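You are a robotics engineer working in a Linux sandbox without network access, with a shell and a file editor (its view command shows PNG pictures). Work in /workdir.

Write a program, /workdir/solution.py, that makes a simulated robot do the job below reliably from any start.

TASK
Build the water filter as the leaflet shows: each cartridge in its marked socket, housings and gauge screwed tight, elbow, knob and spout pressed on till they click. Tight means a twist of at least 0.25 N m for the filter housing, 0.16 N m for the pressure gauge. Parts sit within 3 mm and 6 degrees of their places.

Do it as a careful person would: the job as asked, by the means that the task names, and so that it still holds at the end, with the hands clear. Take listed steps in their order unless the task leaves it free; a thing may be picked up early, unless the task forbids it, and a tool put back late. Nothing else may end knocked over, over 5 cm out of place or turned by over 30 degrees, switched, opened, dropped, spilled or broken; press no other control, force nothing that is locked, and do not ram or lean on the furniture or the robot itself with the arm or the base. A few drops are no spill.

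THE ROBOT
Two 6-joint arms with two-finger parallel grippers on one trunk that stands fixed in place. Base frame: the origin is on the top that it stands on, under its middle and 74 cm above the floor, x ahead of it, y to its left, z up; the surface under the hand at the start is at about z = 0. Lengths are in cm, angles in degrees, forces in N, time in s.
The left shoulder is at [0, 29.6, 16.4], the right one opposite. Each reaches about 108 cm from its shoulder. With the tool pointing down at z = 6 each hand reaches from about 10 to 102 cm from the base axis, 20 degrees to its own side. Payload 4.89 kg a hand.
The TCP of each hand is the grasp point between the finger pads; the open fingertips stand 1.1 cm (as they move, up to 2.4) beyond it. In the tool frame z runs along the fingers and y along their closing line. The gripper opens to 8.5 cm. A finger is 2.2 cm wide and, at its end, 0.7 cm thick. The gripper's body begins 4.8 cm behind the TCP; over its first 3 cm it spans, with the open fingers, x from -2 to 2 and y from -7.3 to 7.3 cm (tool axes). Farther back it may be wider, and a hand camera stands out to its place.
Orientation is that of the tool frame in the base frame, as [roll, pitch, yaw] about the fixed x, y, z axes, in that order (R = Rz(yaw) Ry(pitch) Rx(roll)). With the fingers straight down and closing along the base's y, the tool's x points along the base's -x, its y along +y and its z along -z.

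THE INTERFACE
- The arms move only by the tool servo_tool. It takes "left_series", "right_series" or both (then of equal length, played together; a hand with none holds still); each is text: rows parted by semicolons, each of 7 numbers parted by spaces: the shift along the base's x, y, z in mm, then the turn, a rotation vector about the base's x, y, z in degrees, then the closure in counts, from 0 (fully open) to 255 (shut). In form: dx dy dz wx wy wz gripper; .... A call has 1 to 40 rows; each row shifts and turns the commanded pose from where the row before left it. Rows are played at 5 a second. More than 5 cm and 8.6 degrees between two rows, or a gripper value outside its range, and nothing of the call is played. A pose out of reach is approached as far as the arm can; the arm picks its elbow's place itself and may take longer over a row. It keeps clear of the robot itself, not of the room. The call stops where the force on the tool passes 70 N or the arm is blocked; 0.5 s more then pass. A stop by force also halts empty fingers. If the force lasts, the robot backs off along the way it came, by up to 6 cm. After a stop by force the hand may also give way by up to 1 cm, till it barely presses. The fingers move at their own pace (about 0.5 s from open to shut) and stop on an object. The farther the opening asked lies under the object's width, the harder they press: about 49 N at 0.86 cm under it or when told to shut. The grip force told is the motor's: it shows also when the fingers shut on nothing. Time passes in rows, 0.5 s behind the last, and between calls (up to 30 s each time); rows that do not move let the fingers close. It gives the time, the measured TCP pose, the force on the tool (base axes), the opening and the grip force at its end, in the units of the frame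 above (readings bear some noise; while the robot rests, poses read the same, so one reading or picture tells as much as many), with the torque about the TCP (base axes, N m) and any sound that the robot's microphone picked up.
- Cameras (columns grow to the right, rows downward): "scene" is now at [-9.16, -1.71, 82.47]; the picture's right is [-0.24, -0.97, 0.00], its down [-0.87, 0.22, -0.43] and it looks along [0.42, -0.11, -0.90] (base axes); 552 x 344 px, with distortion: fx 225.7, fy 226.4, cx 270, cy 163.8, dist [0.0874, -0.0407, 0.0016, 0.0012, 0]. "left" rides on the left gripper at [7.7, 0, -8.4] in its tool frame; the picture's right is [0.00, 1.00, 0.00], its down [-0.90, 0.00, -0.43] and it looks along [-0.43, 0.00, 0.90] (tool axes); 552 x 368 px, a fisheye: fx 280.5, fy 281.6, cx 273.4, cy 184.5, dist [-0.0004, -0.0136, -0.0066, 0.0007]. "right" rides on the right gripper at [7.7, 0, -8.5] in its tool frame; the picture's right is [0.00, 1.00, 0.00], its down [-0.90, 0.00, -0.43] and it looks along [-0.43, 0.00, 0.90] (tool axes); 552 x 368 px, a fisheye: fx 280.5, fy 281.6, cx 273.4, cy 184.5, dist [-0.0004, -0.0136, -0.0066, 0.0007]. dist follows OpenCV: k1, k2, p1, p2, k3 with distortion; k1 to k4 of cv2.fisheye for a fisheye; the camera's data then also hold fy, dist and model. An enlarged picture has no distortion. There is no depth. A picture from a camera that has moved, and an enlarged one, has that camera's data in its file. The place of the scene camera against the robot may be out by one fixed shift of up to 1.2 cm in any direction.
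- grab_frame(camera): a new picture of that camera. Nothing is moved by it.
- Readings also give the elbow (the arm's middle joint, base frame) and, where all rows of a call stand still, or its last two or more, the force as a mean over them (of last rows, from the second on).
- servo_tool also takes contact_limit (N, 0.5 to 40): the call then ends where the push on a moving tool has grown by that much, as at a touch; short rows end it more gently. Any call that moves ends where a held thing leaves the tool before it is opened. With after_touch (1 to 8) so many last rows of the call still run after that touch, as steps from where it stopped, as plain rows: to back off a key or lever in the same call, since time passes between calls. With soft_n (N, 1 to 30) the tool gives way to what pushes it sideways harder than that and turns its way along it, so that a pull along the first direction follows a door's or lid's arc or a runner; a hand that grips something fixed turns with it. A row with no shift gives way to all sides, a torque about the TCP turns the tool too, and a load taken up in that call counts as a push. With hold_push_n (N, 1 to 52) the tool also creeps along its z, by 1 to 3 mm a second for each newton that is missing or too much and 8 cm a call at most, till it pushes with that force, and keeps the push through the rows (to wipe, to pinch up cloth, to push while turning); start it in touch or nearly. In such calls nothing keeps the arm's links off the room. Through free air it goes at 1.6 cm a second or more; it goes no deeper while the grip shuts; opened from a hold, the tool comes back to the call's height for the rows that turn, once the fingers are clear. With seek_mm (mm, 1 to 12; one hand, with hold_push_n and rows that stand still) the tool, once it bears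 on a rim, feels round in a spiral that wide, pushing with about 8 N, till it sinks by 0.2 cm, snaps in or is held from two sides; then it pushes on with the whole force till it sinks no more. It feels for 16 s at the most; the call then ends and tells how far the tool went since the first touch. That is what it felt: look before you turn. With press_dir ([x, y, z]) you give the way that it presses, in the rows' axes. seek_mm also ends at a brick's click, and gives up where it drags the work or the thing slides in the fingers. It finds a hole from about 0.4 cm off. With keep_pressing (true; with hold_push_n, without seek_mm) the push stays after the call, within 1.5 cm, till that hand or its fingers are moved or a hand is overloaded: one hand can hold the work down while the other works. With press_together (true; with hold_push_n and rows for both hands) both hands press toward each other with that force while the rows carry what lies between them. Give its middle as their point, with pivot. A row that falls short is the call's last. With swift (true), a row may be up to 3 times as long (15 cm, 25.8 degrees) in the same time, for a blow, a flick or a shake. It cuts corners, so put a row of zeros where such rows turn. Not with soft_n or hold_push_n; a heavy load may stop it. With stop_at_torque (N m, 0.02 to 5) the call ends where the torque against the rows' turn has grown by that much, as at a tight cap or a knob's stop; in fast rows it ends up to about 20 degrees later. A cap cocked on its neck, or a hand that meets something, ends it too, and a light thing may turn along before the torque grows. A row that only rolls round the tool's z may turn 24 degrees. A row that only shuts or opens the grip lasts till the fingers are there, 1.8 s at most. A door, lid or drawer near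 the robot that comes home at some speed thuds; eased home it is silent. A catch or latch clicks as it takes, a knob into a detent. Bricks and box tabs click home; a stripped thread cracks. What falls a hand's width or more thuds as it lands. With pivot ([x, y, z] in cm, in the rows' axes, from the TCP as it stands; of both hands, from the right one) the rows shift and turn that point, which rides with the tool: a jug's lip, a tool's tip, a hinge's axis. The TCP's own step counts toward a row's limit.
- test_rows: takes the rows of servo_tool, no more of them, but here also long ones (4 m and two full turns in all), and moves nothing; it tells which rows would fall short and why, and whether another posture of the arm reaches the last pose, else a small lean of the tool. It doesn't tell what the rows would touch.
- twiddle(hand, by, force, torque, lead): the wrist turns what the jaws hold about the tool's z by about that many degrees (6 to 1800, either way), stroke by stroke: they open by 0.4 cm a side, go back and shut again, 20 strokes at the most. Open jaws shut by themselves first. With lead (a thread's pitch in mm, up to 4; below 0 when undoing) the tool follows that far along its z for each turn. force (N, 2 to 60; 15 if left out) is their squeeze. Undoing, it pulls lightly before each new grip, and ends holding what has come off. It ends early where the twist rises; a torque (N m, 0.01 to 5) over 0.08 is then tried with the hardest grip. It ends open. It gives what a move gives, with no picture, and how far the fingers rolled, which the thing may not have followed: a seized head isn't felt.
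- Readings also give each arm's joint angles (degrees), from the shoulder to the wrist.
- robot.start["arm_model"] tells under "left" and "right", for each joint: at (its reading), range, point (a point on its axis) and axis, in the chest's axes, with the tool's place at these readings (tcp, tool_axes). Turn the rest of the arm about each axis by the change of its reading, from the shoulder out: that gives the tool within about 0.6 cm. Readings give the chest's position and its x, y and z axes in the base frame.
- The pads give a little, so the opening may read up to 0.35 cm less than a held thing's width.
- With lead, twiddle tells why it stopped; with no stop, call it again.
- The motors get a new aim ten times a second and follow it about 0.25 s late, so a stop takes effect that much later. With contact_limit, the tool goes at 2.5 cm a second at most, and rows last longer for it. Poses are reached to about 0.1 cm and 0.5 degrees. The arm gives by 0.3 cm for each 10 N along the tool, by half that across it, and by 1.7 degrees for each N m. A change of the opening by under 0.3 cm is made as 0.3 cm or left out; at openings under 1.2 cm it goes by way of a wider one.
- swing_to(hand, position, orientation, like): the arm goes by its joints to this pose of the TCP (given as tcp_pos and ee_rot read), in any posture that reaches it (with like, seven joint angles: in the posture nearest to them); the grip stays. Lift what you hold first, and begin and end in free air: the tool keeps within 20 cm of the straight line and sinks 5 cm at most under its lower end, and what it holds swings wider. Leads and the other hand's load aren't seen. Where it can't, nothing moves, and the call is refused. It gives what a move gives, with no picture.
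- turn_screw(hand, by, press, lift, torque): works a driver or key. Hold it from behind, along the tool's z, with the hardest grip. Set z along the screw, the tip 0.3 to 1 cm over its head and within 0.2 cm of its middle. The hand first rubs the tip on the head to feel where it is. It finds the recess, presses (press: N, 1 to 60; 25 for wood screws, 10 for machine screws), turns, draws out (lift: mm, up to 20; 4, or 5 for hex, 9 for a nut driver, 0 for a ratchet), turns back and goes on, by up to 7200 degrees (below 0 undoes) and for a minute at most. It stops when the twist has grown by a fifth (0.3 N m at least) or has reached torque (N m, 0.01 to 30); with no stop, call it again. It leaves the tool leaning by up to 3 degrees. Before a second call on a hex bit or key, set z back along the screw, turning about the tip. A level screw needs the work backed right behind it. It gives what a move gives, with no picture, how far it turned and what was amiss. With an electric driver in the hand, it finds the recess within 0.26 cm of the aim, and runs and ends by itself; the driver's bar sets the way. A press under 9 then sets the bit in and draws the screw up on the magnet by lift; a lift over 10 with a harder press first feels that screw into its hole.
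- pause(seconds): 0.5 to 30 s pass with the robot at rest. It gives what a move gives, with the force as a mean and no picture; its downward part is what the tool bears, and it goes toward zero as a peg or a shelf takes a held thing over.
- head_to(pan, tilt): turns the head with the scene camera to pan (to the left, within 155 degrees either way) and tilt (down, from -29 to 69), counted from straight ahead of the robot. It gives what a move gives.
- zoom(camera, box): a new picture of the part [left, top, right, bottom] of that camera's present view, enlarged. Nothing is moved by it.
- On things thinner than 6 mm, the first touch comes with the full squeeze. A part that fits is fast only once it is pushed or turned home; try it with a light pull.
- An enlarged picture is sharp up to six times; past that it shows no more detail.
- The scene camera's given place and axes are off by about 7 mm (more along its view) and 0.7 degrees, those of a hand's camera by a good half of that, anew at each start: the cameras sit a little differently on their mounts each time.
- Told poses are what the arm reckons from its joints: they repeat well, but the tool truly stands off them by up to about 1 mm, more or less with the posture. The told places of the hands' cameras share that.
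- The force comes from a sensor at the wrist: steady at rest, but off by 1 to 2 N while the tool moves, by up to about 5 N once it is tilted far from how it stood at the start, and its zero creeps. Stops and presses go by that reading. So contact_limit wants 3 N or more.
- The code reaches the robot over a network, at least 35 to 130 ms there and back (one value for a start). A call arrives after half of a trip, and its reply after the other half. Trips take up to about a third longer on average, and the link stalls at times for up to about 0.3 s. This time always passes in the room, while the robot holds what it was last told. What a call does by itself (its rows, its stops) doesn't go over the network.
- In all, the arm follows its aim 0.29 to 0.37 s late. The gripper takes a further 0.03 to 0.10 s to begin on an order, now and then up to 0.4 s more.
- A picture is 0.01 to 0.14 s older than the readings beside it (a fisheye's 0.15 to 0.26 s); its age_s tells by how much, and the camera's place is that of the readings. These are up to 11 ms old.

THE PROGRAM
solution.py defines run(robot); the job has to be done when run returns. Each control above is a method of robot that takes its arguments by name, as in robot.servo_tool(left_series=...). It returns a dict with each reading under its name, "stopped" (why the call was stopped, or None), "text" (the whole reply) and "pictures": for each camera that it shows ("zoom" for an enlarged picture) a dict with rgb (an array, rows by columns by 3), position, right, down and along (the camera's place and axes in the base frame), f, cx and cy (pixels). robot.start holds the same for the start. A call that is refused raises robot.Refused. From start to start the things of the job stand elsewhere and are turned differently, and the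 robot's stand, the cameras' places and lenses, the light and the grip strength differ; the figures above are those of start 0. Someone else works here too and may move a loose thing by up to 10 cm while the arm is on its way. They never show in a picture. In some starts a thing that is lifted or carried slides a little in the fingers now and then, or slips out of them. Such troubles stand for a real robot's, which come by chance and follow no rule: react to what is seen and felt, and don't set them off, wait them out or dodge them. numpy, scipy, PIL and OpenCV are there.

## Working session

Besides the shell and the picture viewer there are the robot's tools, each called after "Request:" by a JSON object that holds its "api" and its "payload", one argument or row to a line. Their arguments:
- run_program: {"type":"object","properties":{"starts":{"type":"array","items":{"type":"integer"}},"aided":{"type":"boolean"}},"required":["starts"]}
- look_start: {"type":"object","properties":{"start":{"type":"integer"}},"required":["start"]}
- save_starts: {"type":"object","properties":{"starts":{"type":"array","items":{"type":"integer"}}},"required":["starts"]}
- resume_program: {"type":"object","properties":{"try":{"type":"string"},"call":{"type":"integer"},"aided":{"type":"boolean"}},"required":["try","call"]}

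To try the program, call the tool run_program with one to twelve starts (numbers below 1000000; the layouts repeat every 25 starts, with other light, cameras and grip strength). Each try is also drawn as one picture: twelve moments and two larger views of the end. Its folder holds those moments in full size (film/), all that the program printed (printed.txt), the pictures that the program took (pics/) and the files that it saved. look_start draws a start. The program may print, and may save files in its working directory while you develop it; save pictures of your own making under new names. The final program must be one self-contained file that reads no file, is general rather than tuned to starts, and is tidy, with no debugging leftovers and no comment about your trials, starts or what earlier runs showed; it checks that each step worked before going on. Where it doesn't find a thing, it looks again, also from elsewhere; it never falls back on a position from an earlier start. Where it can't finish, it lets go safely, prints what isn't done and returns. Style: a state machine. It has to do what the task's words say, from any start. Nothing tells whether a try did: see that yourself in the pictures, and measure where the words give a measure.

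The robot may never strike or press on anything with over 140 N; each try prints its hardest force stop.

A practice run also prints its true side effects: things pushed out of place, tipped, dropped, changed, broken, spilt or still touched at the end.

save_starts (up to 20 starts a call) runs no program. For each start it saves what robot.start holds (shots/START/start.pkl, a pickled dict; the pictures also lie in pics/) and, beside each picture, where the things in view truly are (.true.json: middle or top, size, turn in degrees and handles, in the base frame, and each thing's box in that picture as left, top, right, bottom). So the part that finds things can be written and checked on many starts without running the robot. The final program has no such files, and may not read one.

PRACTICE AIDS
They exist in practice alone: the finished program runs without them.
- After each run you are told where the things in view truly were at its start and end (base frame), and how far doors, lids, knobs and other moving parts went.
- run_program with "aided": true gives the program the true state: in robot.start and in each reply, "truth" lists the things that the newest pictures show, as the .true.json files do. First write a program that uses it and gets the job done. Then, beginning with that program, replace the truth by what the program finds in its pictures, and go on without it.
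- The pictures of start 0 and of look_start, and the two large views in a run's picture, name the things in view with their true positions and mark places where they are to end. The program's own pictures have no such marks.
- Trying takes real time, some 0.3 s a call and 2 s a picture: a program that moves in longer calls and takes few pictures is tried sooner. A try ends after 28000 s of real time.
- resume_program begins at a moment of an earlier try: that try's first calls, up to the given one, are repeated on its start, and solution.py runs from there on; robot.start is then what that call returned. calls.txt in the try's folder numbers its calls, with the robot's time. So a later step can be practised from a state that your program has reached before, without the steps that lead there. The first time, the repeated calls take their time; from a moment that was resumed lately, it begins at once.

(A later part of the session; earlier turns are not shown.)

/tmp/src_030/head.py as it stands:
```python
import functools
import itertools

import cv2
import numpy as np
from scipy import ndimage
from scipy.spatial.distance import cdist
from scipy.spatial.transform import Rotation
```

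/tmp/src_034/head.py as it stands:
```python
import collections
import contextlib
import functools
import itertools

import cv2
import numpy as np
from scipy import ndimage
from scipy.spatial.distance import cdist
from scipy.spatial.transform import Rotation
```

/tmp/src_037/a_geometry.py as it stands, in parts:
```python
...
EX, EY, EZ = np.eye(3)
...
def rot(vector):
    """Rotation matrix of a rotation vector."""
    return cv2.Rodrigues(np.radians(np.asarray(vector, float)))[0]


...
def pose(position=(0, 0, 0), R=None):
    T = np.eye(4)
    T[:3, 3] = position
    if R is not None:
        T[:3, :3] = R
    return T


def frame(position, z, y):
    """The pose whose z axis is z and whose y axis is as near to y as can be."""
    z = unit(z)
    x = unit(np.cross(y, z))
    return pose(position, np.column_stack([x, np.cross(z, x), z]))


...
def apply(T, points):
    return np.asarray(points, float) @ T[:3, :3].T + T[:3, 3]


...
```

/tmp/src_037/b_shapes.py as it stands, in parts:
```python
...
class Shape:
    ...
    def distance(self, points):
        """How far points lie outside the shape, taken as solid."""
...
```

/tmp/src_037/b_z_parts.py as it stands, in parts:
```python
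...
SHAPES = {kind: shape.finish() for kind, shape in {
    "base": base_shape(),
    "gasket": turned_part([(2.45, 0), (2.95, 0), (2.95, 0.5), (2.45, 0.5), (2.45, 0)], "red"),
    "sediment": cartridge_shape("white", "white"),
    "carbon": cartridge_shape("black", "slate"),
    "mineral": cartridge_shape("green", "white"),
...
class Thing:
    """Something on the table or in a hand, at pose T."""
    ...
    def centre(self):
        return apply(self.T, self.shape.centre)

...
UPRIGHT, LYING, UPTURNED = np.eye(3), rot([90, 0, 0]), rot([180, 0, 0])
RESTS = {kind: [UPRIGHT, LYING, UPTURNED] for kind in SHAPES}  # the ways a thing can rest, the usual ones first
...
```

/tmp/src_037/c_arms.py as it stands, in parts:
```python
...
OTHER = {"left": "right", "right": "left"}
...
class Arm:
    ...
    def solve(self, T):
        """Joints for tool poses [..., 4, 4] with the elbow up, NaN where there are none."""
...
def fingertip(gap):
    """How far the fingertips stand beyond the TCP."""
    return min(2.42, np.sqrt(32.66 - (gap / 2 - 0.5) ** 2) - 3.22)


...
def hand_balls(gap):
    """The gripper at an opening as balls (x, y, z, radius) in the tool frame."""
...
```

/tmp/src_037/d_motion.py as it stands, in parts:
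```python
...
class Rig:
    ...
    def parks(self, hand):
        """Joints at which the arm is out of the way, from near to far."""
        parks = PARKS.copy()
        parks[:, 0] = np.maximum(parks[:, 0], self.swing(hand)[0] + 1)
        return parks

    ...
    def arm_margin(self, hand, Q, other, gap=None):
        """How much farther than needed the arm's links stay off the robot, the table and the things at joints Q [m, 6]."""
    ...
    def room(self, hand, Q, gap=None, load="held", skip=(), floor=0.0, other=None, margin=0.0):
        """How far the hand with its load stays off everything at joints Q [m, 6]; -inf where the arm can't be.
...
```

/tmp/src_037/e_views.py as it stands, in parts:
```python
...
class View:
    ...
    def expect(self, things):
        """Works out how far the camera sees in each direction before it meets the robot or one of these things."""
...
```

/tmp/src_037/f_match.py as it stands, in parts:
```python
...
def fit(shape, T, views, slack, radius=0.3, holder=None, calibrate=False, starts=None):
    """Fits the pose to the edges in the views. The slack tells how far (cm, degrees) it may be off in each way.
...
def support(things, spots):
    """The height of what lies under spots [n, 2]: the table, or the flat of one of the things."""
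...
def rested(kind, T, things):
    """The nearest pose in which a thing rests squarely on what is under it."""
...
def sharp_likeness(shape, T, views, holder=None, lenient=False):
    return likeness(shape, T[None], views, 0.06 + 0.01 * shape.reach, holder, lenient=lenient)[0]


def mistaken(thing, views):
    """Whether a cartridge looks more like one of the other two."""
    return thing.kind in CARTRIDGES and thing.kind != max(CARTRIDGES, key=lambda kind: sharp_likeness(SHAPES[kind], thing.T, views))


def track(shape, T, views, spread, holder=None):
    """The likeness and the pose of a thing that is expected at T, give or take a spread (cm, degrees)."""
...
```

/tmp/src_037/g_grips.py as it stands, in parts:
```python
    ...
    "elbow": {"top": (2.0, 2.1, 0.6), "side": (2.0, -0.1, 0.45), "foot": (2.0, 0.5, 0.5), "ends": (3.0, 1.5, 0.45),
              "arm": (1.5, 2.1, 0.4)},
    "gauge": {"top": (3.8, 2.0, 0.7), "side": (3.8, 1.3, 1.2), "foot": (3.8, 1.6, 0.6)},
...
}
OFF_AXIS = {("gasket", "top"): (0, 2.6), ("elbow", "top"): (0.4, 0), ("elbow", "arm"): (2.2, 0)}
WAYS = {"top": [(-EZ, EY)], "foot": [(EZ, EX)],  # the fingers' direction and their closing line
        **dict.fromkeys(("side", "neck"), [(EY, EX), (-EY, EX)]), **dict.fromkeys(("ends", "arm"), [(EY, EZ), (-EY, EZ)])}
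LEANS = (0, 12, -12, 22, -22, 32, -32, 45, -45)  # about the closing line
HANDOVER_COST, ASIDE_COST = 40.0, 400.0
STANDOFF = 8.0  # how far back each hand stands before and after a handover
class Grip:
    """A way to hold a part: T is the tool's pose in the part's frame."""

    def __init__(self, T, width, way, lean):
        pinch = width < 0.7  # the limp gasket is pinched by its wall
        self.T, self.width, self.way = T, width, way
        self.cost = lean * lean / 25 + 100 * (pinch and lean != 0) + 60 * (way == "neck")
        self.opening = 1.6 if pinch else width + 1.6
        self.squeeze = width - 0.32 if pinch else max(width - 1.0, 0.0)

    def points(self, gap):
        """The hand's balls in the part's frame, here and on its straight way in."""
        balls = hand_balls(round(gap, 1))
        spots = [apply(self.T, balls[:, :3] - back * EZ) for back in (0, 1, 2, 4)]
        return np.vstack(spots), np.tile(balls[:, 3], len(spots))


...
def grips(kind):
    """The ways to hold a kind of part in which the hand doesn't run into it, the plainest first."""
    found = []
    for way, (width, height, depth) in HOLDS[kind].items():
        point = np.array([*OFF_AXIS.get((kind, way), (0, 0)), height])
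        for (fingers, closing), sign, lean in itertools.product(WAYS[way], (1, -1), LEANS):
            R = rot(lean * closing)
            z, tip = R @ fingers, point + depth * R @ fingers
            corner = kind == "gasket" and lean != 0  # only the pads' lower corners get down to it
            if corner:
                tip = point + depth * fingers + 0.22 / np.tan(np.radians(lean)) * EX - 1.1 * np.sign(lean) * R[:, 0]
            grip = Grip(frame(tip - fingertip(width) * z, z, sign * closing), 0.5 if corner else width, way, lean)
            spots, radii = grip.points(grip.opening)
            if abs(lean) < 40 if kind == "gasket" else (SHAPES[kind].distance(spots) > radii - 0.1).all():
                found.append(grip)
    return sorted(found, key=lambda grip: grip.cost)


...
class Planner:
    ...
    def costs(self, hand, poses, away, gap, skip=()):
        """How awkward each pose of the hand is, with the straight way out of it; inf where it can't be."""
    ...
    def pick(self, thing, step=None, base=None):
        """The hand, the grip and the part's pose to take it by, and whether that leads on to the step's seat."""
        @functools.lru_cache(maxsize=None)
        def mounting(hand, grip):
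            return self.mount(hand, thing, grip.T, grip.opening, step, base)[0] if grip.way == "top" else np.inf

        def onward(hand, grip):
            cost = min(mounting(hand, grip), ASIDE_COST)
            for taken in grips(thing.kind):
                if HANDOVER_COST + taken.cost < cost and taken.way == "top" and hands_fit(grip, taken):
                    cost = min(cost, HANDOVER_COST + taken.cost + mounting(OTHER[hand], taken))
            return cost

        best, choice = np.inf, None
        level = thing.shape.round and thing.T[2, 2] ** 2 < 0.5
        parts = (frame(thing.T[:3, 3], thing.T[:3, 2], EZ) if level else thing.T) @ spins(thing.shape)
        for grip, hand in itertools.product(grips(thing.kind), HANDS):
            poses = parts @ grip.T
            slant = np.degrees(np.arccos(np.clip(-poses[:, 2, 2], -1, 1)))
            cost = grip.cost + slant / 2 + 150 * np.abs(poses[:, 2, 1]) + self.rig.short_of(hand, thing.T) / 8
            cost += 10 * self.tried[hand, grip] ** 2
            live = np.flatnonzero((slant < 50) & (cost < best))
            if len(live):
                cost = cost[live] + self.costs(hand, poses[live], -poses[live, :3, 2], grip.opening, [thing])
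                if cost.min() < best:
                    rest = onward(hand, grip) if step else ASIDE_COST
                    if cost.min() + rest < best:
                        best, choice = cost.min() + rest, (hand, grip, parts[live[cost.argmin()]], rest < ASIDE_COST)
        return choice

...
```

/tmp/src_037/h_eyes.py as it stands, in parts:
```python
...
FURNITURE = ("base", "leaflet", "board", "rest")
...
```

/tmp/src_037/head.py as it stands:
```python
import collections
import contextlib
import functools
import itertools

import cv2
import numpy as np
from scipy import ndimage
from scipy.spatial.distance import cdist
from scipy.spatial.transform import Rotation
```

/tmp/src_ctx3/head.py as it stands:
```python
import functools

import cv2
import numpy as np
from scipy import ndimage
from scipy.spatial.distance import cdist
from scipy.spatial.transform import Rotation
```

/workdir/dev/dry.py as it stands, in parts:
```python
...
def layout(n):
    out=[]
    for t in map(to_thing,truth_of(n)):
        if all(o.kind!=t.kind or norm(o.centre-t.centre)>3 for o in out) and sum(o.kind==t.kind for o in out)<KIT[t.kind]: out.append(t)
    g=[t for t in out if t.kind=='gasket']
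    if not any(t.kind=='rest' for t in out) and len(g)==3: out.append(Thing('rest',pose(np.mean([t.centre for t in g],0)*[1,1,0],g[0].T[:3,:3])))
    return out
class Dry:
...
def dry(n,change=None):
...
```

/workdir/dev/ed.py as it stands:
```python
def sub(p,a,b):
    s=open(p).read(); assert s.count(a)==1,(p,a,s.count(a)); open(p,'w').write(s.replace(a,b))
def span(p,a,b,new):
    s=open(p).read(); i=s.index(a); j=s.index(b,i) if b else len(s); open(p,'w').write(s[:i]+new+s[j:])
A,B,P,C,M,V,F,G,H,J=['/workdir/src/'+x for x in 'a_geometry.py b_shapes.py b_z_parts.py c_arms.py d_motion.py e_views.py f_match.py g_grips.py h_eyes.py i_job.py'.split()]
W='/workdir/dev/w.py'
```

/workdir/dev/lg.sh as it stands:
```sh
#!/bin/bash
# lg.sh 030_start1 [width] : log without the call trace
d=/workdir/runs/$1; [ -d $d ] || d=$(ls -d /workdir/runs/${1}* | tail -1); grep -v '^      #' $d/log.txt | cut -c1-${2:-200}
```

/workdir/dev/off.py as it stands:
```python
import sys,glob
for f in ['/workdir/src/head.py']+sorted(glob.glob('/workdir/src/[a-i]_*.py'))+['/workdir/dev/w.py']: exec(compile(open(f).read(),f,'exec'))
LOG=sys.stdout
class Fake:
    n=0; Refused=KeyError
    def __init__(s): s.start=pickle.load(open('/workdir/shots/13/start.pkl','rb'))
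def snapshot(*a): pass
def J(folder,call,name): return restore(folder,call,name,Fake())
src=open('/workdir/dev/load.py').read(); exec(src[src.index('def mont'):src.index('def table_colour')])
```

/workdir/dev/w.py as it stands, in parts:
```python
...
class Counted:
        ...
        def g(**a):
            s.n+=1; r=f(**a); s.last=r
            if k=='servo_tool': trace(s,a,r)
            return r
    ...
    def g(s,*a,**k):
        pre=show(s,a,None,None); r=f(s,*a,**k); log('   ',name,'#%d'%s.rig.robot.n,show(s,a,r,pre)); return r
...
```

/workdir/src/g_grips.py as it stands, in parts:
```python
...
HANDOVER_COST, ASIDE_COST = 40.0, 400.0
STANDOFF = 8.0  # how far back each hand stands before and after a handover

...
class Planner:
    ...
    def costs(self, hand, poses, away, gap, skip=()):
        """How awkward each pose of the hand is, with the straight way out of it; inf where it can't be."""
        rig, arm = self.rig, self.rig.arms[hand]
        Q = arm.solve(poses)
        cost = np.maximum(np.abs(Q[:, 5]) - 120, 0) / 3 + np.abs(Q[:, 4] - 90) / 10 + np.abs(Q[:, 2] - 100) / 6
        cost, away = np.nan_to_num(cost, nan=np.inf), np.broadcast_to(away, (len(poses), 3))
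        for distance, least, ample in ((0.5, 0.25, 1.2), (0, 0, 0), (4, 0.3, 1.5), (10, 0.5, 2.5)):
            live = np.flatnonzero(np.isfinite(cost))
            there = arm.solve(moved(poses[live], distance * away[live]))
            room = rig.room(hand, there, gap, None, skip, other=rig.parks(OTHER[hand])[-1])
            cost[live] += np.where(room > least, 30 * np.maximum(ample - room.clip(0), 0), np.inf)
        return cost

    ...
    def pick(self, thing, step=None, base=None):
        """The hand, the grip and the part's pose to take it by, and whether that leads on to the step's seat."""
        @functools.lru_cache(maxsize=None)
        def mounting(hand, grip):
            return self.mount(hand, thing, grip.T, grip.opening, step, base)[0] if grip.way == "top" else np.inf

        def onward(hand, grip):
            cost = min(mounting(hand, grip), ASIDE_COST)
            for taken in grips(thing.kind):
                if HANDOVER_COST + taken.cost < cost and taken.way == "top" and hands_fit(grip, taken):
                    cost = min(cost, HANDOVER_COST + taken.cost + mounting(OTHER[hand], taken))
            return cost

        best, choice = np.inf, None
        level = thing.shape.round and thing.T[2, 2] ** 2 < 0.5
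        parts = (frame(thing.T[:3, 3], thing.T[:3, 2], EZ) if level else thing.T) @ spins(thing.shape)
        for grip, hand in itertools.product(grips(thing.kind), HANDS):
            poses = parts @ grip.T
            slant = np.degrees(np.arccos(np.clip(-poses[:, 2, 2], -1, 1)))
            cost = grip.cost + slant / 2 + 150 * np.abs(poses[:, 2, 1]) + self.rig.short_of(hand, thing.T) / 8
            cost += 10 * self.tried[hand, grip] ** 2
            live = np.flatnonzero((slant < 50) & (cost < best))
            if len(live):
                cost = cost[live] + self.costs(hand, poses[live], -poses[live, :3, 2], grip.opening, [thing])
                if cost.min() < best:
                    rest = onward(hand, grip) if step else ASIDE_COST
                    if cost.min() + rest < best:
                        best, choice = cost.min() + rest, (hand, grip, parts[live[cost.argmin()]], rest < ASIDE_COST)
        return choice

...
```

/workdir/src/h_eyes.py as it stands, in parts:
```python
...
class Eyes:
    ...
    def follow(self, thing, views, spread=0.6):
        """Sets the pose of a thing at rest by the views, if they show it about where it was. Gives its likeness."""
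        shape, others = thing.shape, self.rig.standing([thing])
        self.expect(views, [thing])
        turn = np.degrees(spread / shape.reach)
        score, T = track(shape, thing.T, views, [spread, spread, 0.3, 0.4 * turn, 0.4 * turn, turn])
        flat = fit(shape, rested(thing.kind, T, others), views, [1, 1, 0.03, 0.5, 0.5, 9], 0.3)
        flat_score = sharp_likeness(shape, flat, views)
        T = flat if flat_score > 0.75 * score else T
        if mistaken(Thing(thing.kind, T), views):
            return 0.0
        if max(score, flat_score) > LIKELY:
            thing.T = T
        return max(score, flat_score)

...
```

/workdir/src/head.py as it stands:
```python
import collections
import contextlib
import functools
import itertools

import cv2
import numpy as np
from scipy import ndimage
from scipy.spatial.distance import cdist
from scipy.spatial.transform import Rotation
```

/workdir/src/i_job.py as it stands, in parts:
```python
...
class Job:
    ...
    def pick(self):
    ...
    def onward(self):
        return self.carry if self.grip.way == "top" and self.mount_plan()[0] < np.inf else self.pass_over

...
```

```bash
cd /workdir && export OMP_NUM_THREADS=1 OPENBLAS_NUM_THREADS=1 && cat > dev/reach.py <<'E'
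# map of where a lone part can't be taken: digits = yaws of 8 that fail
import sys; sys.argv=sys.argv[:1]+sys.argv[1:]; args=sys.argv[1:]; sys.argv=['x']
exec(open('/workdir/dev/dry.py').read())
rb=Dry(10); job=rb.job=Job(rb); rig=job.rig
for kind in args:
    R=LYING if kind=='housing' else RESTS[kind][0]; print(kind,'y from -68 to -12 by 4; rows x'); tot=0
    for x in (-4,0,4,8,12,16,20,24,28):
        row=''
        for y in range(-68,-11,4):
            if np.hypot(x-6,y+42)<12.5: row+=' '; continue
            bad=0
            for yaw in range(10,360,45):
                T=pose((0,0,0),rot([0,0,yaw])@R); T[:3,3]=[x,y,0]-np.append(apply(T,SHAPES[kind].centre)[:2],apply(T,SHAPES[kind].skin)[:,2].min())
                th=Thing(kind,T); rig.things=[th]; bad+=job.planner.pick(th) is None
            row+=str(bad) if bad else '.'; tot+=bad
        print('%3d'%x,row,flush=True)
    print('total',tot)
E
python3 - <<'E'
import sys; sys.argv=['x']
exec(open('/workdir/dev/dry.py').read())
P=[(round(float(np.hypot(t.centre[0]-6,abs(t.centre[1])-42)),1),t.kind[:4],n,int(t.centre[0]),int(t.centre[1])) for n in range(25) for t in layout(n) if t.kind not in FURNITURE]
print(sorted(P)[:22])
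E
(timeout 550 python3 dev/reach.py elbow > /tmp/r1.txt &) ; timeout 550 python3 dev/reach.py spout > /tmp/r2.txt; sleep 20; paste /tmp/r1.txt /tmp/r2.txt
```

```text
[(12.0, 'carb', 2, 0, 32), (12.6, 'sedi', 2, 17, 47), (12.8, 'gaug', 12, 18, -37), (13.3, 'hous', 13, 9, -29), (13.5, 'gask', 17, 19, 38), (14.0, 'elbo', 10, 19, -44), (14.2, 'stra', 9, 18, -49), (14.5, 'gask', 18, 12, 29), (14.6, 'spou', 2, 2, -27), (14.7, 'elbo', 6, 17, -32), (14.7, 'gask', 1, 20, 38), (15.4, 'elbo', 23, 16, -31), (15.4, 'gask', 9, 17, 32), (15.6, 'gask', 1, 20, 46), (15.9, 'hous', 20, 11, -27), (16.0, 'gask', 17, 21, 47), (16.2, 'gask', 19, 16, 29), (16.2, 'hous', 11, 3, -26), (16.4, 'gaug', 2, 14, -27), (16.5, 'gask', 3, 22, 38), (16.5, 'gask', 11, 19, 32), (16.5, 'gaug', 19, 12, -27)]
elbow y from -68 to -12 by 4; rows x	spout y from -68 to -12 by 4; rows x
 -4 ...34    ......	 -4 ...35    1.....
  0 ...4      .....	  0 ..13      .....
  4 ..13      .....	  4 ..13      1....
  8 ..14      .....	  8 ..24      1....
 12 ...4      .....	 12 ..12      .....
 16 ...23    ......	 16 ...23    1.....
 20 .....211.......	 20 ....2123.......
 24 ...............	 24 ......1........
 28 ...............	 28 ...............
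total 33	total 43
```

```bash
cd /workdir && export OMP_NUM_THREADS=1 OPENBLAS_NUM_THREADS=1 && python3 - <<'E'
exec(open('/workdir/dev/ed.py').read())
span(G,'    def __init__(self, T, width, way, lean):','    def points(self, gap):','''    def __init__(self, T, width, way, lean, skew):
        pinch = width < 0.7  # the limp gasket is pinched by its wall
        self.T, self.width, self.way, self.skew = T, width, way, skew
        self.cost = lean * lean / 25 + 100 * (pinch and lean != 0) + 60 * (way == "neck") + 8 * abs(skew)
        self.opening = 1.6 if pinch else width + 1.6 + abs(skew) / 20
        self.squeeze = width - 0.32 if pinch else max(width - 1.0, 0.0)

''')
span(G,'        for (fingers, closing), sign, lean in itertools.product(WAYS[way]','            spots, radii = grip.points(grip.opening)\n            if abs(lean)','''        skews = (0,) if SHAPES[kind].round or way in ("top", "foot") else SKEWS
        for (fingers, closing), sign, lean, skew in itertools.product(WAYS[way], (1, -1), LEANS, skews):
            closing = rot(skew * fingers) @ closing
            R = rot(lean * closing)
            z, tip = R @ fingers, point + depth * R @ fingers
            corner = kind == "gasket" and lean != 0  # only the pads' lower corners get down to it
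            if corner:
                tip = point + depth * fingers + 0.22 / np.tan(np.radians(lean)) * EX - 1.1 * np.sign(lean) * R[:, 0]
            grip = Grip(frame(tip - fingertip(width) * z, z, sign * closing), 0.5 if corner else width, way, lean, skew)
''')
sub(G,'HANDOVER_COST, ASIDE_COST =','SKEWS = (0, 15, -15, 30, -30)  # about the upright; the shutting fingers turn a lying part square to themselves\nHANDOVER_COST, ASIDE_COST =')
sub(G,'rest = onward(hand, grip) if step else ASIDE_COST','rest = onward(hand, grip) if step and not grip.skew else ASIDE_COST')
E
cat > /tmp/a.py <<'E'
exec(open('/workdir/dev/off.py').read())
for k in ('elbow','spout'): print(k,len(grips(k)),collections.Counter((g.way,abs(g.skew)) for g in grips(k)))
job=J('037_start110',708,'pick'); r=job.planner.pick(job.part,job.step,job.eyes.base)
print(r and (r[1].skew,r[1].cost))
E
python3 /tmp/a.py; (timeout 550 python3 dev/reach.py elbow > /tmp/r1.txt &) ; timeout 550 python3 dev/reach.py spout > /tmp/r2.txt; sleep 20; paste /tmp/r1.txt /tmp/r2.txt
```

```text
elbow 432 Counter({('ends', 15): 72, ('ends', 30): 72, ('side', 15): 44, ('arm', 15): 40, ('ends', 0): 36, ('side', 30): 36, ('arm', 30): 36, ('side', 0): 32, ('arm', 0): 28, ('top', 0): 18, ('foot', 0): 18})
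spout 378 Counter({('side', 15): 72, ('neck', 15): 72, ('side', 30): 72, ('neck', 30): 72, ('side', 0): 36, ('neck', 0): 36, ('top', 0): 18})
    pick #0 None
None
elbow y from -68 to -12 by 4; rows x	spout y from -68 to -12 by 4; rows x
 -4 ....1    ......	 -4 ....3    1.....
  0 ....      .....	  0 ....      .....
  4 ....      .....	  4 ...1      1....
  8 ....      .....	  8 ...1      .....
```

```bash
cd /workdir && export OMP_NUM_THREADS=1 OPENBLAS_NUM_THREADS=1 && python3 - <<'E'
exec(open('/workdir/dev/ed.py').read())
sub(G,'''            live = np.flatnonzero((slant < 50) & (cost < best))
            if len(live):
                cost = cost[live] + self.costs(hand, poses[live], -poses[live, :3, 2], grip.opening, [thing])
                if cost.min() < best:
                    rest = onward(hand, grip) if step and not grip.skew else ASIDE_COST
''','''            rest = 0.0 if step and not grip.skew else ASIDE_COST
            live = np.flatnonzero((slant < 50) & (cost + rest < best))
            if len(live):
                cost = cost[live] + self.costs(hand, poses[live], -poses[live, :3, 2], grip.opening, [thing])
                if cost.min() + rest < best:
                    rest = rest or onward(hand, grip)
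''')
sub(G,'''            room = rig.room(hand, there, gap, None, skip, other=rig.parks(OTHER[hand])[-1])
''','''            room = rig.room(hand, there, gap, None, skip, -TIP_SLACK, other=rig.parks(OTHER[hand])[-1])
''')
sub(G,'STANDOFF = 8.0','TIP_SLACK = 0.45  # by so much the hand\'s balls stand out over the corners of the fingertips\nSTANDOFF = 8.0')
sub(G,'SKEWS = (0, 15, -15, 30, -30)','SKEWS = (0, 25, -25)')
E
cat > /tmp/a.py <<'E'
exec(open('/workdir/dev/off.py').read())
job=J('037_start110',708,'pick'); t=time.time(); r=job.planner.pick(job.part,job.step,job.eyes.base)
print(r and (r[1].skew,r[1].cost),time.time()-t)
print(hand_balls(3.6)[hand_balls(3.6)[:,2].argsort()[-6:]],fingertip(3.6),fingertip(2.0))
E
python3 /tmp/a.py; grep -n -A22 '^def hand_shape' src/c_arms.py;  grep -n -A16 '^def hand_balls' src/c_arms.py
```

```text
    pick #0 None
None 3.0907645225524902
[[-0.4   1.8   2.35  0.  ]
 [-1.1   2.5   2.35  0.  ]
 [-1.1   1.8   2.35  0.  ]
 [ 1.1   2.5   2.35  0.  ]
 [ 1.1  -1.8   2.35  0.  ]
 [ 1.1  -2.5   2.35  0.  ]] 2.34506963119061 2.42
156:def hand_shape(gap):
157-    """The gripper at an opening as boxes that hide what is behind them."""
158-    tip, shape = fingertip(gap), Shape().box([0, 0, -8.5], [2.1, 6.6, 3.4], "black")
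159-    for side in (1, -1):
160-        shape.box([0, side * (gap / 2 + 0.68), tip - 1.85], [1.12, 0.7, 1.9], "black")
161-        shape.box([0, side * (gap / 2 + 2.0), tip - 5.6], [1.6, 1.9, 2.0], "black")
162-    return shape.finish()
137:def hand_balls(gap):
138-    """The gripper at an opening as balls (x, y, z, radius) in the tool frame."""
139-    tip, half = fingertip(gap), gap / 2
140-    knuckle = np.array([half + 2.55, tip - 5.1])
141-    driver = np.array([np.interp(gap, [0, 3.5, 8.5], [5.6, 6.2, 6.3]), np.interp(gap, [0, 3.5, 8.5], [-6.4, -7.3, -8.9])])
142-    pad = [(0, 0), (0.7, 0)] + [(y, z) for z in (0.6, 1.2, 2.0, 2.8, 3.7) for y in (0, 1.35)]
143-    finger = [(x, half + y, tip - z, 0) for x in (-1.1, -0.4, 0.4, 1.1) for y, z in pad]
144-    for a, b, width in (([half + 0.9, tip - 3.9], knuckle, 0.75), (knuckle, driver, 0.75),
145-                        ([half + 0.8, tip - 4.1], [1.3, -7.9], 1.35)):
146-        finger += [(x, y, z, 0.7) for y, z in np.linspace(a, b, 5) for x in (-width, 0, width)]
147-    finger = np.array(finger)
148-    body = [(x, y, -6.1, 1.3) for x in (-0.7, 0.7) for y in (-1.5, 0, 1.5)]
149-    body += [(0, y, z, 2.4) for y in (-2.5, 0, 2.5) for z in (-8.0, -10)]
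150-    body += [(0, 0, z, 4.0) for z in (-12.5, -14.5, -16.5)]
151-    body += [(x, 0, z, 2.0) for x in (-4.2, 4.8, 7.3, 8.7) for z in (-9.6, -11)]
152-    return np.vstack([finger, finger * [1, -1, 1, 1], body])
153-
```

```bash
cd /workdir && export OMP_NUM_THREADS=1 OPENBLAS_NUM_THREADS=1 && cat > /tmp/a.py <<'E'
exec(open('/workdir/dev/off.py').read())
job=J('037_start110',708,'pick'); rig=job.rig; th=job.part; hand='right'
b=[t for t in rig.things if t.kind=='board'][0]; print(b.T.round(2))
for g in grips('elbow'):
    T=th.T@g.T; slant=np.degrees(np.arccos(-T[2,2])); q=rig.arms[hand].solve(T)
    if slant<50 and np.isfinite(q).all():
        m=rig.arm_margin(hand,q[None],rig.parks('left')[-1:],g.opening)[0]
        if m>-1:
            P=apply(T,hand_balls(round(g.opening,1))[:,:3]); r=hand_balls(round(g.opening,1))[:,3]
            print(g.way,'slant %.0f skew %d margin %.1f table %.2f board %.2f'%(slant,g.skew,m,(P[:,2]-r).min(),(b.distance(P)-r).min()))
v=job.recent[-1] if job.recent else job.side_views[0]
from PIL import Image; Image.fromarray(v.rgb).save('/tmp/m.png')
E
python3 /tmp/a.py
```

```text
[[  0.    -1.     0.    25.06]
 [  1.     0.    -0.   -36.88]
 [  0.     0.     1.     0.  ]
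 [  0.     0.     0.     1.  ]]
side slant 23 skew 0 margin -0.7 table -0.07 board -0.44
side slant 23 skew 0 margin 1.7 table -0.07 board -0.44
side slant 33 skew 0 margin 1.8 table -0.21 board -0.37
side slant 33 skew 0 margin 4.1 table -0.21 board -0.37
side slant 45 skew 0 margin 2.7 table -0.35 board -0.49
side slant 45 skew 0 margin 4.1 table -0.35 board -0.49
foot slant 45 skew 0 margin 2.6 table -0.39 board -0.44
foot slant 45 skew 0 margin 3.8 table -0.39 board -0.44
side slant 20 skew 25 margin 1.4 table 0.10 board -0.41
side slant 30 skew 25 margin -0.1 table -0.06 board -0.47
side slant 30 skew 25 margin 3.8 table -0.06 board -0.47
side slant 43 skew 25 margin 3.3 table -0.24 board -0.42
side slant 48 skew -25 margin 1.1 table -0.30 board -0.40
side slant 48 skew -25 margin 3.1 table -0.30 board -0.40
```

View /tmp/m.png

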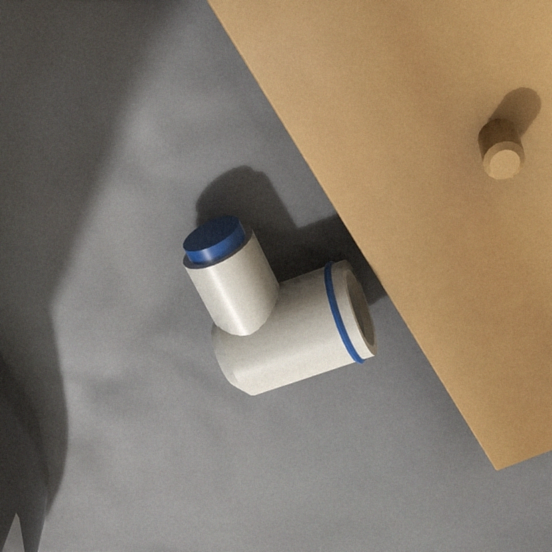

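```bash
cd /workdir && export OMP_NUM_THREADS=1 OPENBLAS_NUM_THREADS=1 && python3 - <<'E'
exec(open('/workdir/dev/ed.py').read())
sub(G,'TIP_SLACK = 0.45  # by so much the hand\'s balls stand out over the corners of the fingertips','TIP_SLACK = 0.2  # so much short of a hold the fingertips may come down on the table')
sub(G,'"arm": (1.5, 2.1, 0.4)},','"arm": (1.5, 2.1, 0.4), "span": (3.62, 2.1, 0.3)},')
sub(G,'("elbow", "arm"): (2.2, 0)}','("elbow", "arm"): (2.2, 0), ("elbow", "span"): (0.81, 0)}')
sub(G,'''WAYS = {"top": [(-EZ, EY)], "foot": [(EZ, EX)],  # the fingers' direction and their closing line
        **dict.fromkeys(("side", "neck"), [(EY, EX), (-EY, EX)]), **dict.fromkeys(("ends", "arm"), [(EY, EZ), (-EY, EZ)])}''','''WAYS = {"top": [(-EZ, EY)], "foot": [(EZ, EX)],  # the fingers' direction and their closing line
        **dict.fromkeys(("side", "neck", "span"), [(EY, EX), (-EY, EX)]),
        **dict.fromkeys(("ends", "arm"), [(EY, EZ), (-EY, EZ)])}''')
E
cat > /tmp/a.py <<'E'
exec(open('/workdir/dev/off.py').read())
job=J('037_start110',708,'pick'); t=time.time(); r=job.planner.pick(job.part,job.step,job.eyes.base)
print(r and (r[1].skew,r[1].cost),time.time()-t)
E
python3 /tmp/a.py; dev/lg.sh 037_start113 170 | sed -n '/^LOCATE #100[0-9]/,$p' | grep -v -E 'NEXT_STEP|find|SEARCH' | head -24; grep -E '^ +#(101[5-9]|1040|1061|108[0-4]) ' runs/037_start113/log.txt | cut -c1-150
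```

```text
    pick #0 left span lean 22 on True
(0, 19.36) 2.475904941558838
LOCATE #1009 t2236 cpu238 spout
    follow #1011 spout 0.60 views 1 at [ 24.32 -24.32   1.78] moved [-0.35  0.17 -0.02] [-0.2  7.3  4.8] err [-0.08  0.08  0.28]
PICK #1011 t2238 cpu239 spout
    pick #1011 right side lean 0 on True
    follow #1015 spout 0.62 views 1 at [ 24.61 -24.33   1.79] moved [ 0.65 -0.07 -0.  ] [-0.   0.2 -3.9] err [0.21 0.07 0.29]
    follow #1015 spout 0.66 views 2 at [ 24.47 -24.35   1.77] moved [-0.45  0.03  0.02] [0.5 0.4 3.4] err [0.07 0.05 0.27]
  !! Setback('the right hand has no proper hold on the spout') [('pick', 2012), ('grasp', 2047)]
RECOVER #1019 t2258 cpu241 spout
    forget #1022 spout [ 24.47 -24.35   1.77] err [0.17 0.15 0.27]
    follow #1026 spout 0.43 views 1 at [ 24.95 -24.3    1.79] moved [ 1.54  0.34 -2.25] [-16.3  -9.6 -11.5] err [0.65 0.2  0.29]
    follow #1028 spout 0.63 views 2 at [ 24.4  -24.29   1.78] moved [-1.44  0.22 -0.  ] [0.1 0.  9.9] err [0.1  0.21 0.28]
LOCATE #1028 t2275 cpu243 spout
    follow #1030 spout 0.51 views 1 at [ 24.45 -24.31   1.79] moved [ 0.04 -0.02  0.01] [-0.  -0.1  0.1] err [0.15 0.19 0.29]
    follow #1032 spout 0.60 views 2 at [ 24.62 -24.45   1.79] moved [ 0.65 -0.23 -0.03] [-0.4 -0.5 -5.2] err [0.32 0.05 0.29]
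PICK #1032 t2280 cpu244 spout
    pick #1032 right side lean 12 on True
    follow #1036 spout 0.64 views 1 at [ 24.51 -24.38   1.79] moved [-0.57  0.16  0.03] [0.4 0.6 5. ] err [0.21 0.12 0.29]
    follow #1036 spout 0.61 views 3 at [ 24.43 -24.36   1.79] moved [ 0.02 -0.    0.03] [ 0.4  0.  -1.1] err [0.13 0.14 0.29]
  !! Setback('the right hand has no proper hold on the spout') [('pick', 2012), ('grasp', 2047)]
RECOVER #1040 t2301 cpu246 spout
    forget #1043 spout [ 24.43 -24.36   1.79] err [0.23 0.14 0.29]
    follow #1047 spout 0.50 views 1 at [ 24.84 -24.86   2.53] moved [ 2.01 -0.59 -0.94] [ -3.7   2.8 -11.4] err [ 0.64 -0.36  1.03]
    follow #1049 spout 0.56 views 2 at [ 24.34 -24.32   1.8 ] moved [-1.28  0.83 -1.37] [-6.   5.   9.5] err [0.14 0.18 0.3 ]
LOCATE #1049 t2315 cpu248 spout
      #1016 r n4 [24.6, -20.66, 7.64] [176.4, 4.4, -119.9] F [-0.8, -0.4, -0.2] T [0.06, -0.13, 0.0] g 3.38 0.0 
      #1017 r n7 contac=4 [24.56, -20.34, 5.14] [176.4, 4.3, -119.8] F [-0.8, 0.0, 0.4] T [0.0, -0.11, -0.01] g 3.38 0.0 
      #1018 r n11 contac=3.5 [24.6, -20.35, 4.17] [176.4, 4.4, -119.9] F [-1.4, -0.3, 0.2] T [0.05, -0.19, -0.01] g 3.38 0.1 
      #1019 r n1 [24.61, -20.28, 4.42] [176.4, 4.3, -119.9] F [-1.1, 0.2, 7.6] T [0.04, -0.08, 0.0] g 0.0 8.1 
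      #1040 r n1 [24.9, -19.94, 4.12] [176.5, -7.3, -122.3] F [-1.1, -0.4, 2.4] T [0.07, -0.08, 0.01] g 0.8 0.1 
      #1061 r n1 [24.57, -20.27, 4.4] [-177.5, -4.2, 58.6] F [-1.1, 0.2, 7.8] T [-0.03, -0.23, -0.02] g 0.72 0.2 
      #1080 l n4 [24.6, -20.91, 7.52] [-177.0, -4.5, 56.7] F [-0.3, 1.7, 1.6] T [-0.28, -0.03, 0.01] g 3.38 0.0 
      #1081 l n7 contac=4 [24.56, -20.7, 5.04] [-177.0, -4.5, 56.7] F [-0.4, 1.3, 1.4] T [-0.23, -0.05, 0.02] g 3.38 0.0 
      #1082 l n10 contac=3.5 [24.61, -20.55, 4.01] [-177.0, -4.5, 56.7] F [-0.1, 1.7, 1.8] T [-0.29, 0.0, 0.0] g 3.38 0.1 
      #1083 l n1 [24.61, -20.55, 4.01] [-177.0, -4.5, 56.7] F [-0.2, 1.6, 1.8] T [-0.26, -0.01, 0.01] g 1.67 35.7 
      #1084 l n6 contac=7 [24.6, -20.51, 5.99] [-177.0, -4.5, 56.7] F [-0.4, 1.8, 0.7] T [-0.29, -0.06, -0.01] g 1.67 35.0 
```

```bash
cd /workdir && export OMP_NUM_THREADS=1 OPENBLAS_NUM_THREADS=1 && python3 - <<'E'
exec(open('/workdir/dev/ed.py').read())
sub(G,'60 * (way == "neck")','60 * (way in ("neck", "span"))')
E
cat > /tmp/a.py <<'E'
exec(open('/workdir/dev/off.py').read())
for call in (1019,1040):
  job=J('037_start113',call,'failed'); th=job.part; views=job.side_views+job.recent[-1:]
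  print([ (t['centre'],t['yaw'],t['tilt']) for t in views[-1].truth if 'spout' in t['name']])
  job.eyes.expect(views,[th]); sh=th.shape
  print('flat %.2f'%sharp_likeness(sh,th.T,views),th.T[:3,3],th.centre)
  for sp in ([.3,.3,.3,1.2,1.2,3],[.5,.5,.5,6,6,5]):
    s,T=track(sh,th.T,views,sp); print(sp,'%.2f'%s,T[:3,3],apply(T,sh.centre),T[2,:3],'low %.2f'%apply(T,sh.skin)[:,2].min())
from PIL import Image; Image.fromarray(np.hstack([v.rgb for v in views])).save('/tmp/m.png')
E
python3 /tmp/a.py
```

```text
[([24.4, -24.4, 1.5], -33.0, 90)]
flat 0.56 [ 25.13 -19.07   2.29] [ 24.47 -24.35   1.77]
[0.3, 0.3, 0.3, 1.2, 1.2, 3] 0.65 [ 25.22 -19.11   1.87] [ 24.48 -24.39   1.53] [-0.04  1.   -0.05] low 0.85
[0.5, 0.5, 0.5, 6, 6, 5] 0.69 [ 25.48 -19.13   1.44] [ 24.56 -24.39   1.39] [-0.03  1.    0.  ] low 0.60
[([24.3, -24.5, 1.5], -32.0, 90)]
flat 0.57 [ 25.34 -19.12   2.3 ] [ 24.43 -24.36   1.79]
[0.3, 0.3, 0.3, 1.2, 1.2, 3] 0.62 [ 25.76 -19.35   2.18] [ 24.51 -24.52   1.62] [-0.05  0.99 -0.09] low 0.75
[0.5, 0.5, 0.5, 6, 6, 5] 0.66 [ 25.13 -19.03   1.14] [ 24.38 -24.32   1.23] [-0.07  1.    0.05] low 0.29
```

View /tmp/m.png

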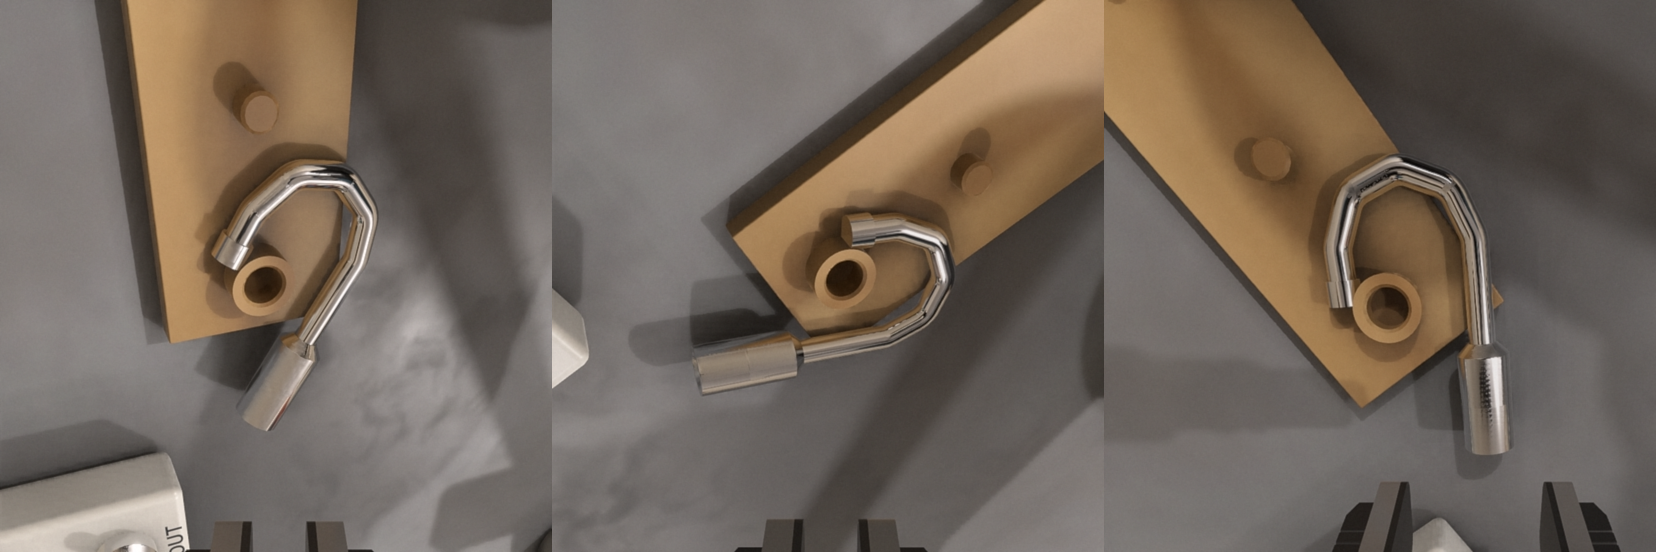

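```bash
cd /workdir && python3 - <<'E'
exec(open('/workdir/dev/ed.py').read())
span(H,'''        turn = np.degrees(spread / shape.reach)
        score, T = track(shape, thing.T, views, [spread, spread, 0.3''','''        if mistaken(Thing(thing.kind, T), views):''','''        astride = np.ptp(support(others, apply(thing.T, shape.skin)[:, :2])) > 0  # over an edge it may rest any way
        turn = np.degrees(spread / shape.reach)
        lift, tilt = (0.5, max(0.4 * turn, 6)) if astride else (0.3, 0.4 * turn)
        score, T = track(shape, thing.T, views, [spread, spread, lift, tilt, tilt, turn])
        flat = fit(shape, rested(thing.kind, T, others), views, [1, 1, 0.03, 0.5, 0.5, 9], 0.3)
        flat_score = sharp_likeness(shape, flat, views)
        T = flat if flat_score > (0.92 if astride else 0.75) * score else T
''')
E
f() { grep -E "^ +#($2) " runs/037_start$1/log.txt | sed 's/stopped in row/SR/; s/(.* hand): touch.*//' | cut -c1-150; }
dev/lg.sh 037_start107 150 | sed -n '/^PICK #39[0-9]/,/^RECOVER/p' | tail -6; f 107 '40[3-7]'; echo; dev/lg.sh 037_start124 170 | sed -n '/^AIM #\(19\|20\)[0-9]/,/^INSPECT/p' | grep -v anchor| head -30; f 124 '21[3-6]'; echo; dev/lg.sh 037_start105 200 | tail -12 | grep -E 'weigh|push|lift'
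```

```text
PICK #396 t1026 cpu179 housing
    pick #396 right side lean 0 on True
    follow #400 housing 0.71 views 1 at [18.24 -6.31  2.92] moved [-0.    0.03 -0.  ] [-0.1  0.  -0.4] err [0.04 0.09 0.02]
    follow #400 housing 0.72 views 2 at [18.25 -6.32  2.94] moved [ 0.   -0.01  0.03] [ 0.2 -0.   0.1] err [0.05 0.08 0.04]
  !! Setback('the housing is stuck') [('pick', 2016)]
RECOVER #407 t1053 cpu182 housing
      #403 r n10 contac=3.5 [18.31, -5.48, 3.65] [-179.9, 0.7, -90.8] F [-0.3, 0.2, -0.5] T [-0.01, -0.07, 0.04] g 7.12 0.1 
      #404 r n1 [18.31, -5.49, 3.66] [-179.9, 0.7, -90.8] F [-1.4, -0.3, 2.5] T [-0.2, -0.05, -0.01] g 5.8 52.4 
      #405 r n6 contac=7 [18.35, -5.4, 6.09] [-179.7, 0.9, -90.2] F [0.7, -0.8, 6.4] T [-0.01, -0.15, 0.02] g 4.92 20.4 ['SR 6 
      #406 r n1 [18.31, -5.53, 6.12] [-179.8, 1.0, -90.1] F [-1.4, 0.0, 3.0] T [-0.05, -0.11, -0.03] g 4.92 19.1 
      #407 r n1 [18.31, -5.53, 6.11] [-179.8, 0.9, -90.1] F [-0.3, 0.5, -0.6] T [-0.06, -0.06, 0.0] g 6.53 0.0 

AIM #203 t586 cpu137 gasket
    weigh_up #207 0.57 views 2 in-hand change [-0.49 -0.04 -0.99] [ -0.4 -12.8  -0.1] foot [32.34  0.02 13.27] err [-0.2   0.05  0.52]
    weigh_up #213 0.61 views 2 in-hand change [-0.06  0.07  0.07] [-1.7 -0.5 -0.8] foot [31.91  0.6   5.45] err [-0.1 -0.   0.5]
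INSERT #214 t600 cpu140 gasket
  !! Setback("the gasket doesn't go into its seat") [('insert', 2166)]
RECOVER #215 t602 cpu140 gasket
    find base ['0.68 [28.8  8.8  2.6]', '0.42 [28.6  8.7  2.7]', '0.39 [28.6 12.4  2.6]'] 0s
PASS_OVER #219 t611 cpu142 gasket
  !! Setback("the hands can't meet to pass on the gasket") [('pass_over', 2056), ('meeting', 1589)]
RECOVER #219 t611 cpu142 gasket
    find base ['0.70 [28.8  8.8  2.6]', '0.43 [28.8  8.7  2.6]', '0.41 [28.5 16.7  2.7]'] 0s
PASS_OVER #221 t615 cpu143 gasket
  !! Setback("the hands can't meet to pass on the gasket") [('pass_over', 2056), ('meeting', 1589)]
RECOVER #221 t615 cpu143 gasket
    find base ['0.70 [28.8  8.8  2.6]', '0.42 [28.8  8.8  2.6]', '0.38 [28.7 11.7  2.6]'] 0s
SET_ASIDE #223 t618 cpu144 gasket
NEXT_STEP #230 t648 cpu145 gasket
LOCATE #230 t648 cpu145 gasket
    follow #233 gasket 0.71 views 1 at [44.47 -3.57  0.25] moved [ 0.36  0.42 -0.  ] [ 0.  -0.1  0. ] err [-0.03  0.03 -0.05]
PICK #233 t662 cpu146 gasket
    pick #233 right top lean 0 on True
    follow #237 gasket 0.72 views 1 at [44.48 -3.58  0.25] moved [ 0.01 -0.01  0.  ] [-0.1  0.1 -0. ] err [-0.02  0.02 -0.05]
    follow #237 gasket 0.81 views 2 at [44.48 -3.57  0.25] moved [-0.    0.01  0.  ] [ 0.1 -0.1  0. ] err [-0.02  0.03 -0.05]
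CARRY #243 t694 cpu148 gasket
AIM #245 t708 cpu150 gasket
    weigh_up #249 0.70 views 2 in-hand change [ 0.1   0.06 -0.09] [ 0.4 -0.6 -0. ] foot [31.84  0.62 12.58] err [-0.06  0.02  0.13]
    weigh_up #258 0.66 views 2 in-hand change [ 0.07  0.05 -0.04] [ 1.  -0.7  0. ] foot [31.86  0.61  5.47] err [-0.15  0.12  0.12]
INSERT #261 t730 cpu153 gasket
STRIP_DOWN #264 t736 cpu153 gasket
    lift_off #271 high 0.02
      #214 l n2 [30.35, -1.52, 7.16] [-177.4, -25.4, 136.6] F [0.9, 0.6, 0.2] T [-0.11, 0.15, 0.04] g 0.41 47.9 
      #215 l n20 contac=3.5 [30.36, -1.55, 7.0] [-177.4, -25.4, 136.6] F [1.2, 1.1, 0.5] T [-0.16, 0.18, 0.06] g 0.41 48.4 ['SR 4 
      #216 l n7 contac=8 [30.33, -1.53, 9.02] [-177.4, -25.4, 136.6] F [1.2, 1.2, -0.2] T [-0.16, 0.18, 0.06] g 0.41 47.5 

    weigh_up #998 0.74 views 2 in-hand change [ 0.06  0.02 -0.08] [ 0.2 -0.9 -2.6] foot [49.22 21.76 12.35] err [-0.05 -0.03 -0.  ]
    weigh_up #1004 0.72 views 2 in-hand change [-0.08 -0.02 -0.06] [ 0.3  0.7 -0.8] foot [49.2  21.89  6.24] err [-0.12  0.12  0.04]
    push #1007 9 N foot 3.97 (entered 5.20 home 3.90) click False
    push #1008 22 N foot 3.87 (entered 5.20 home 3.90) click True
    lift_off #1020 high -0.24
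```

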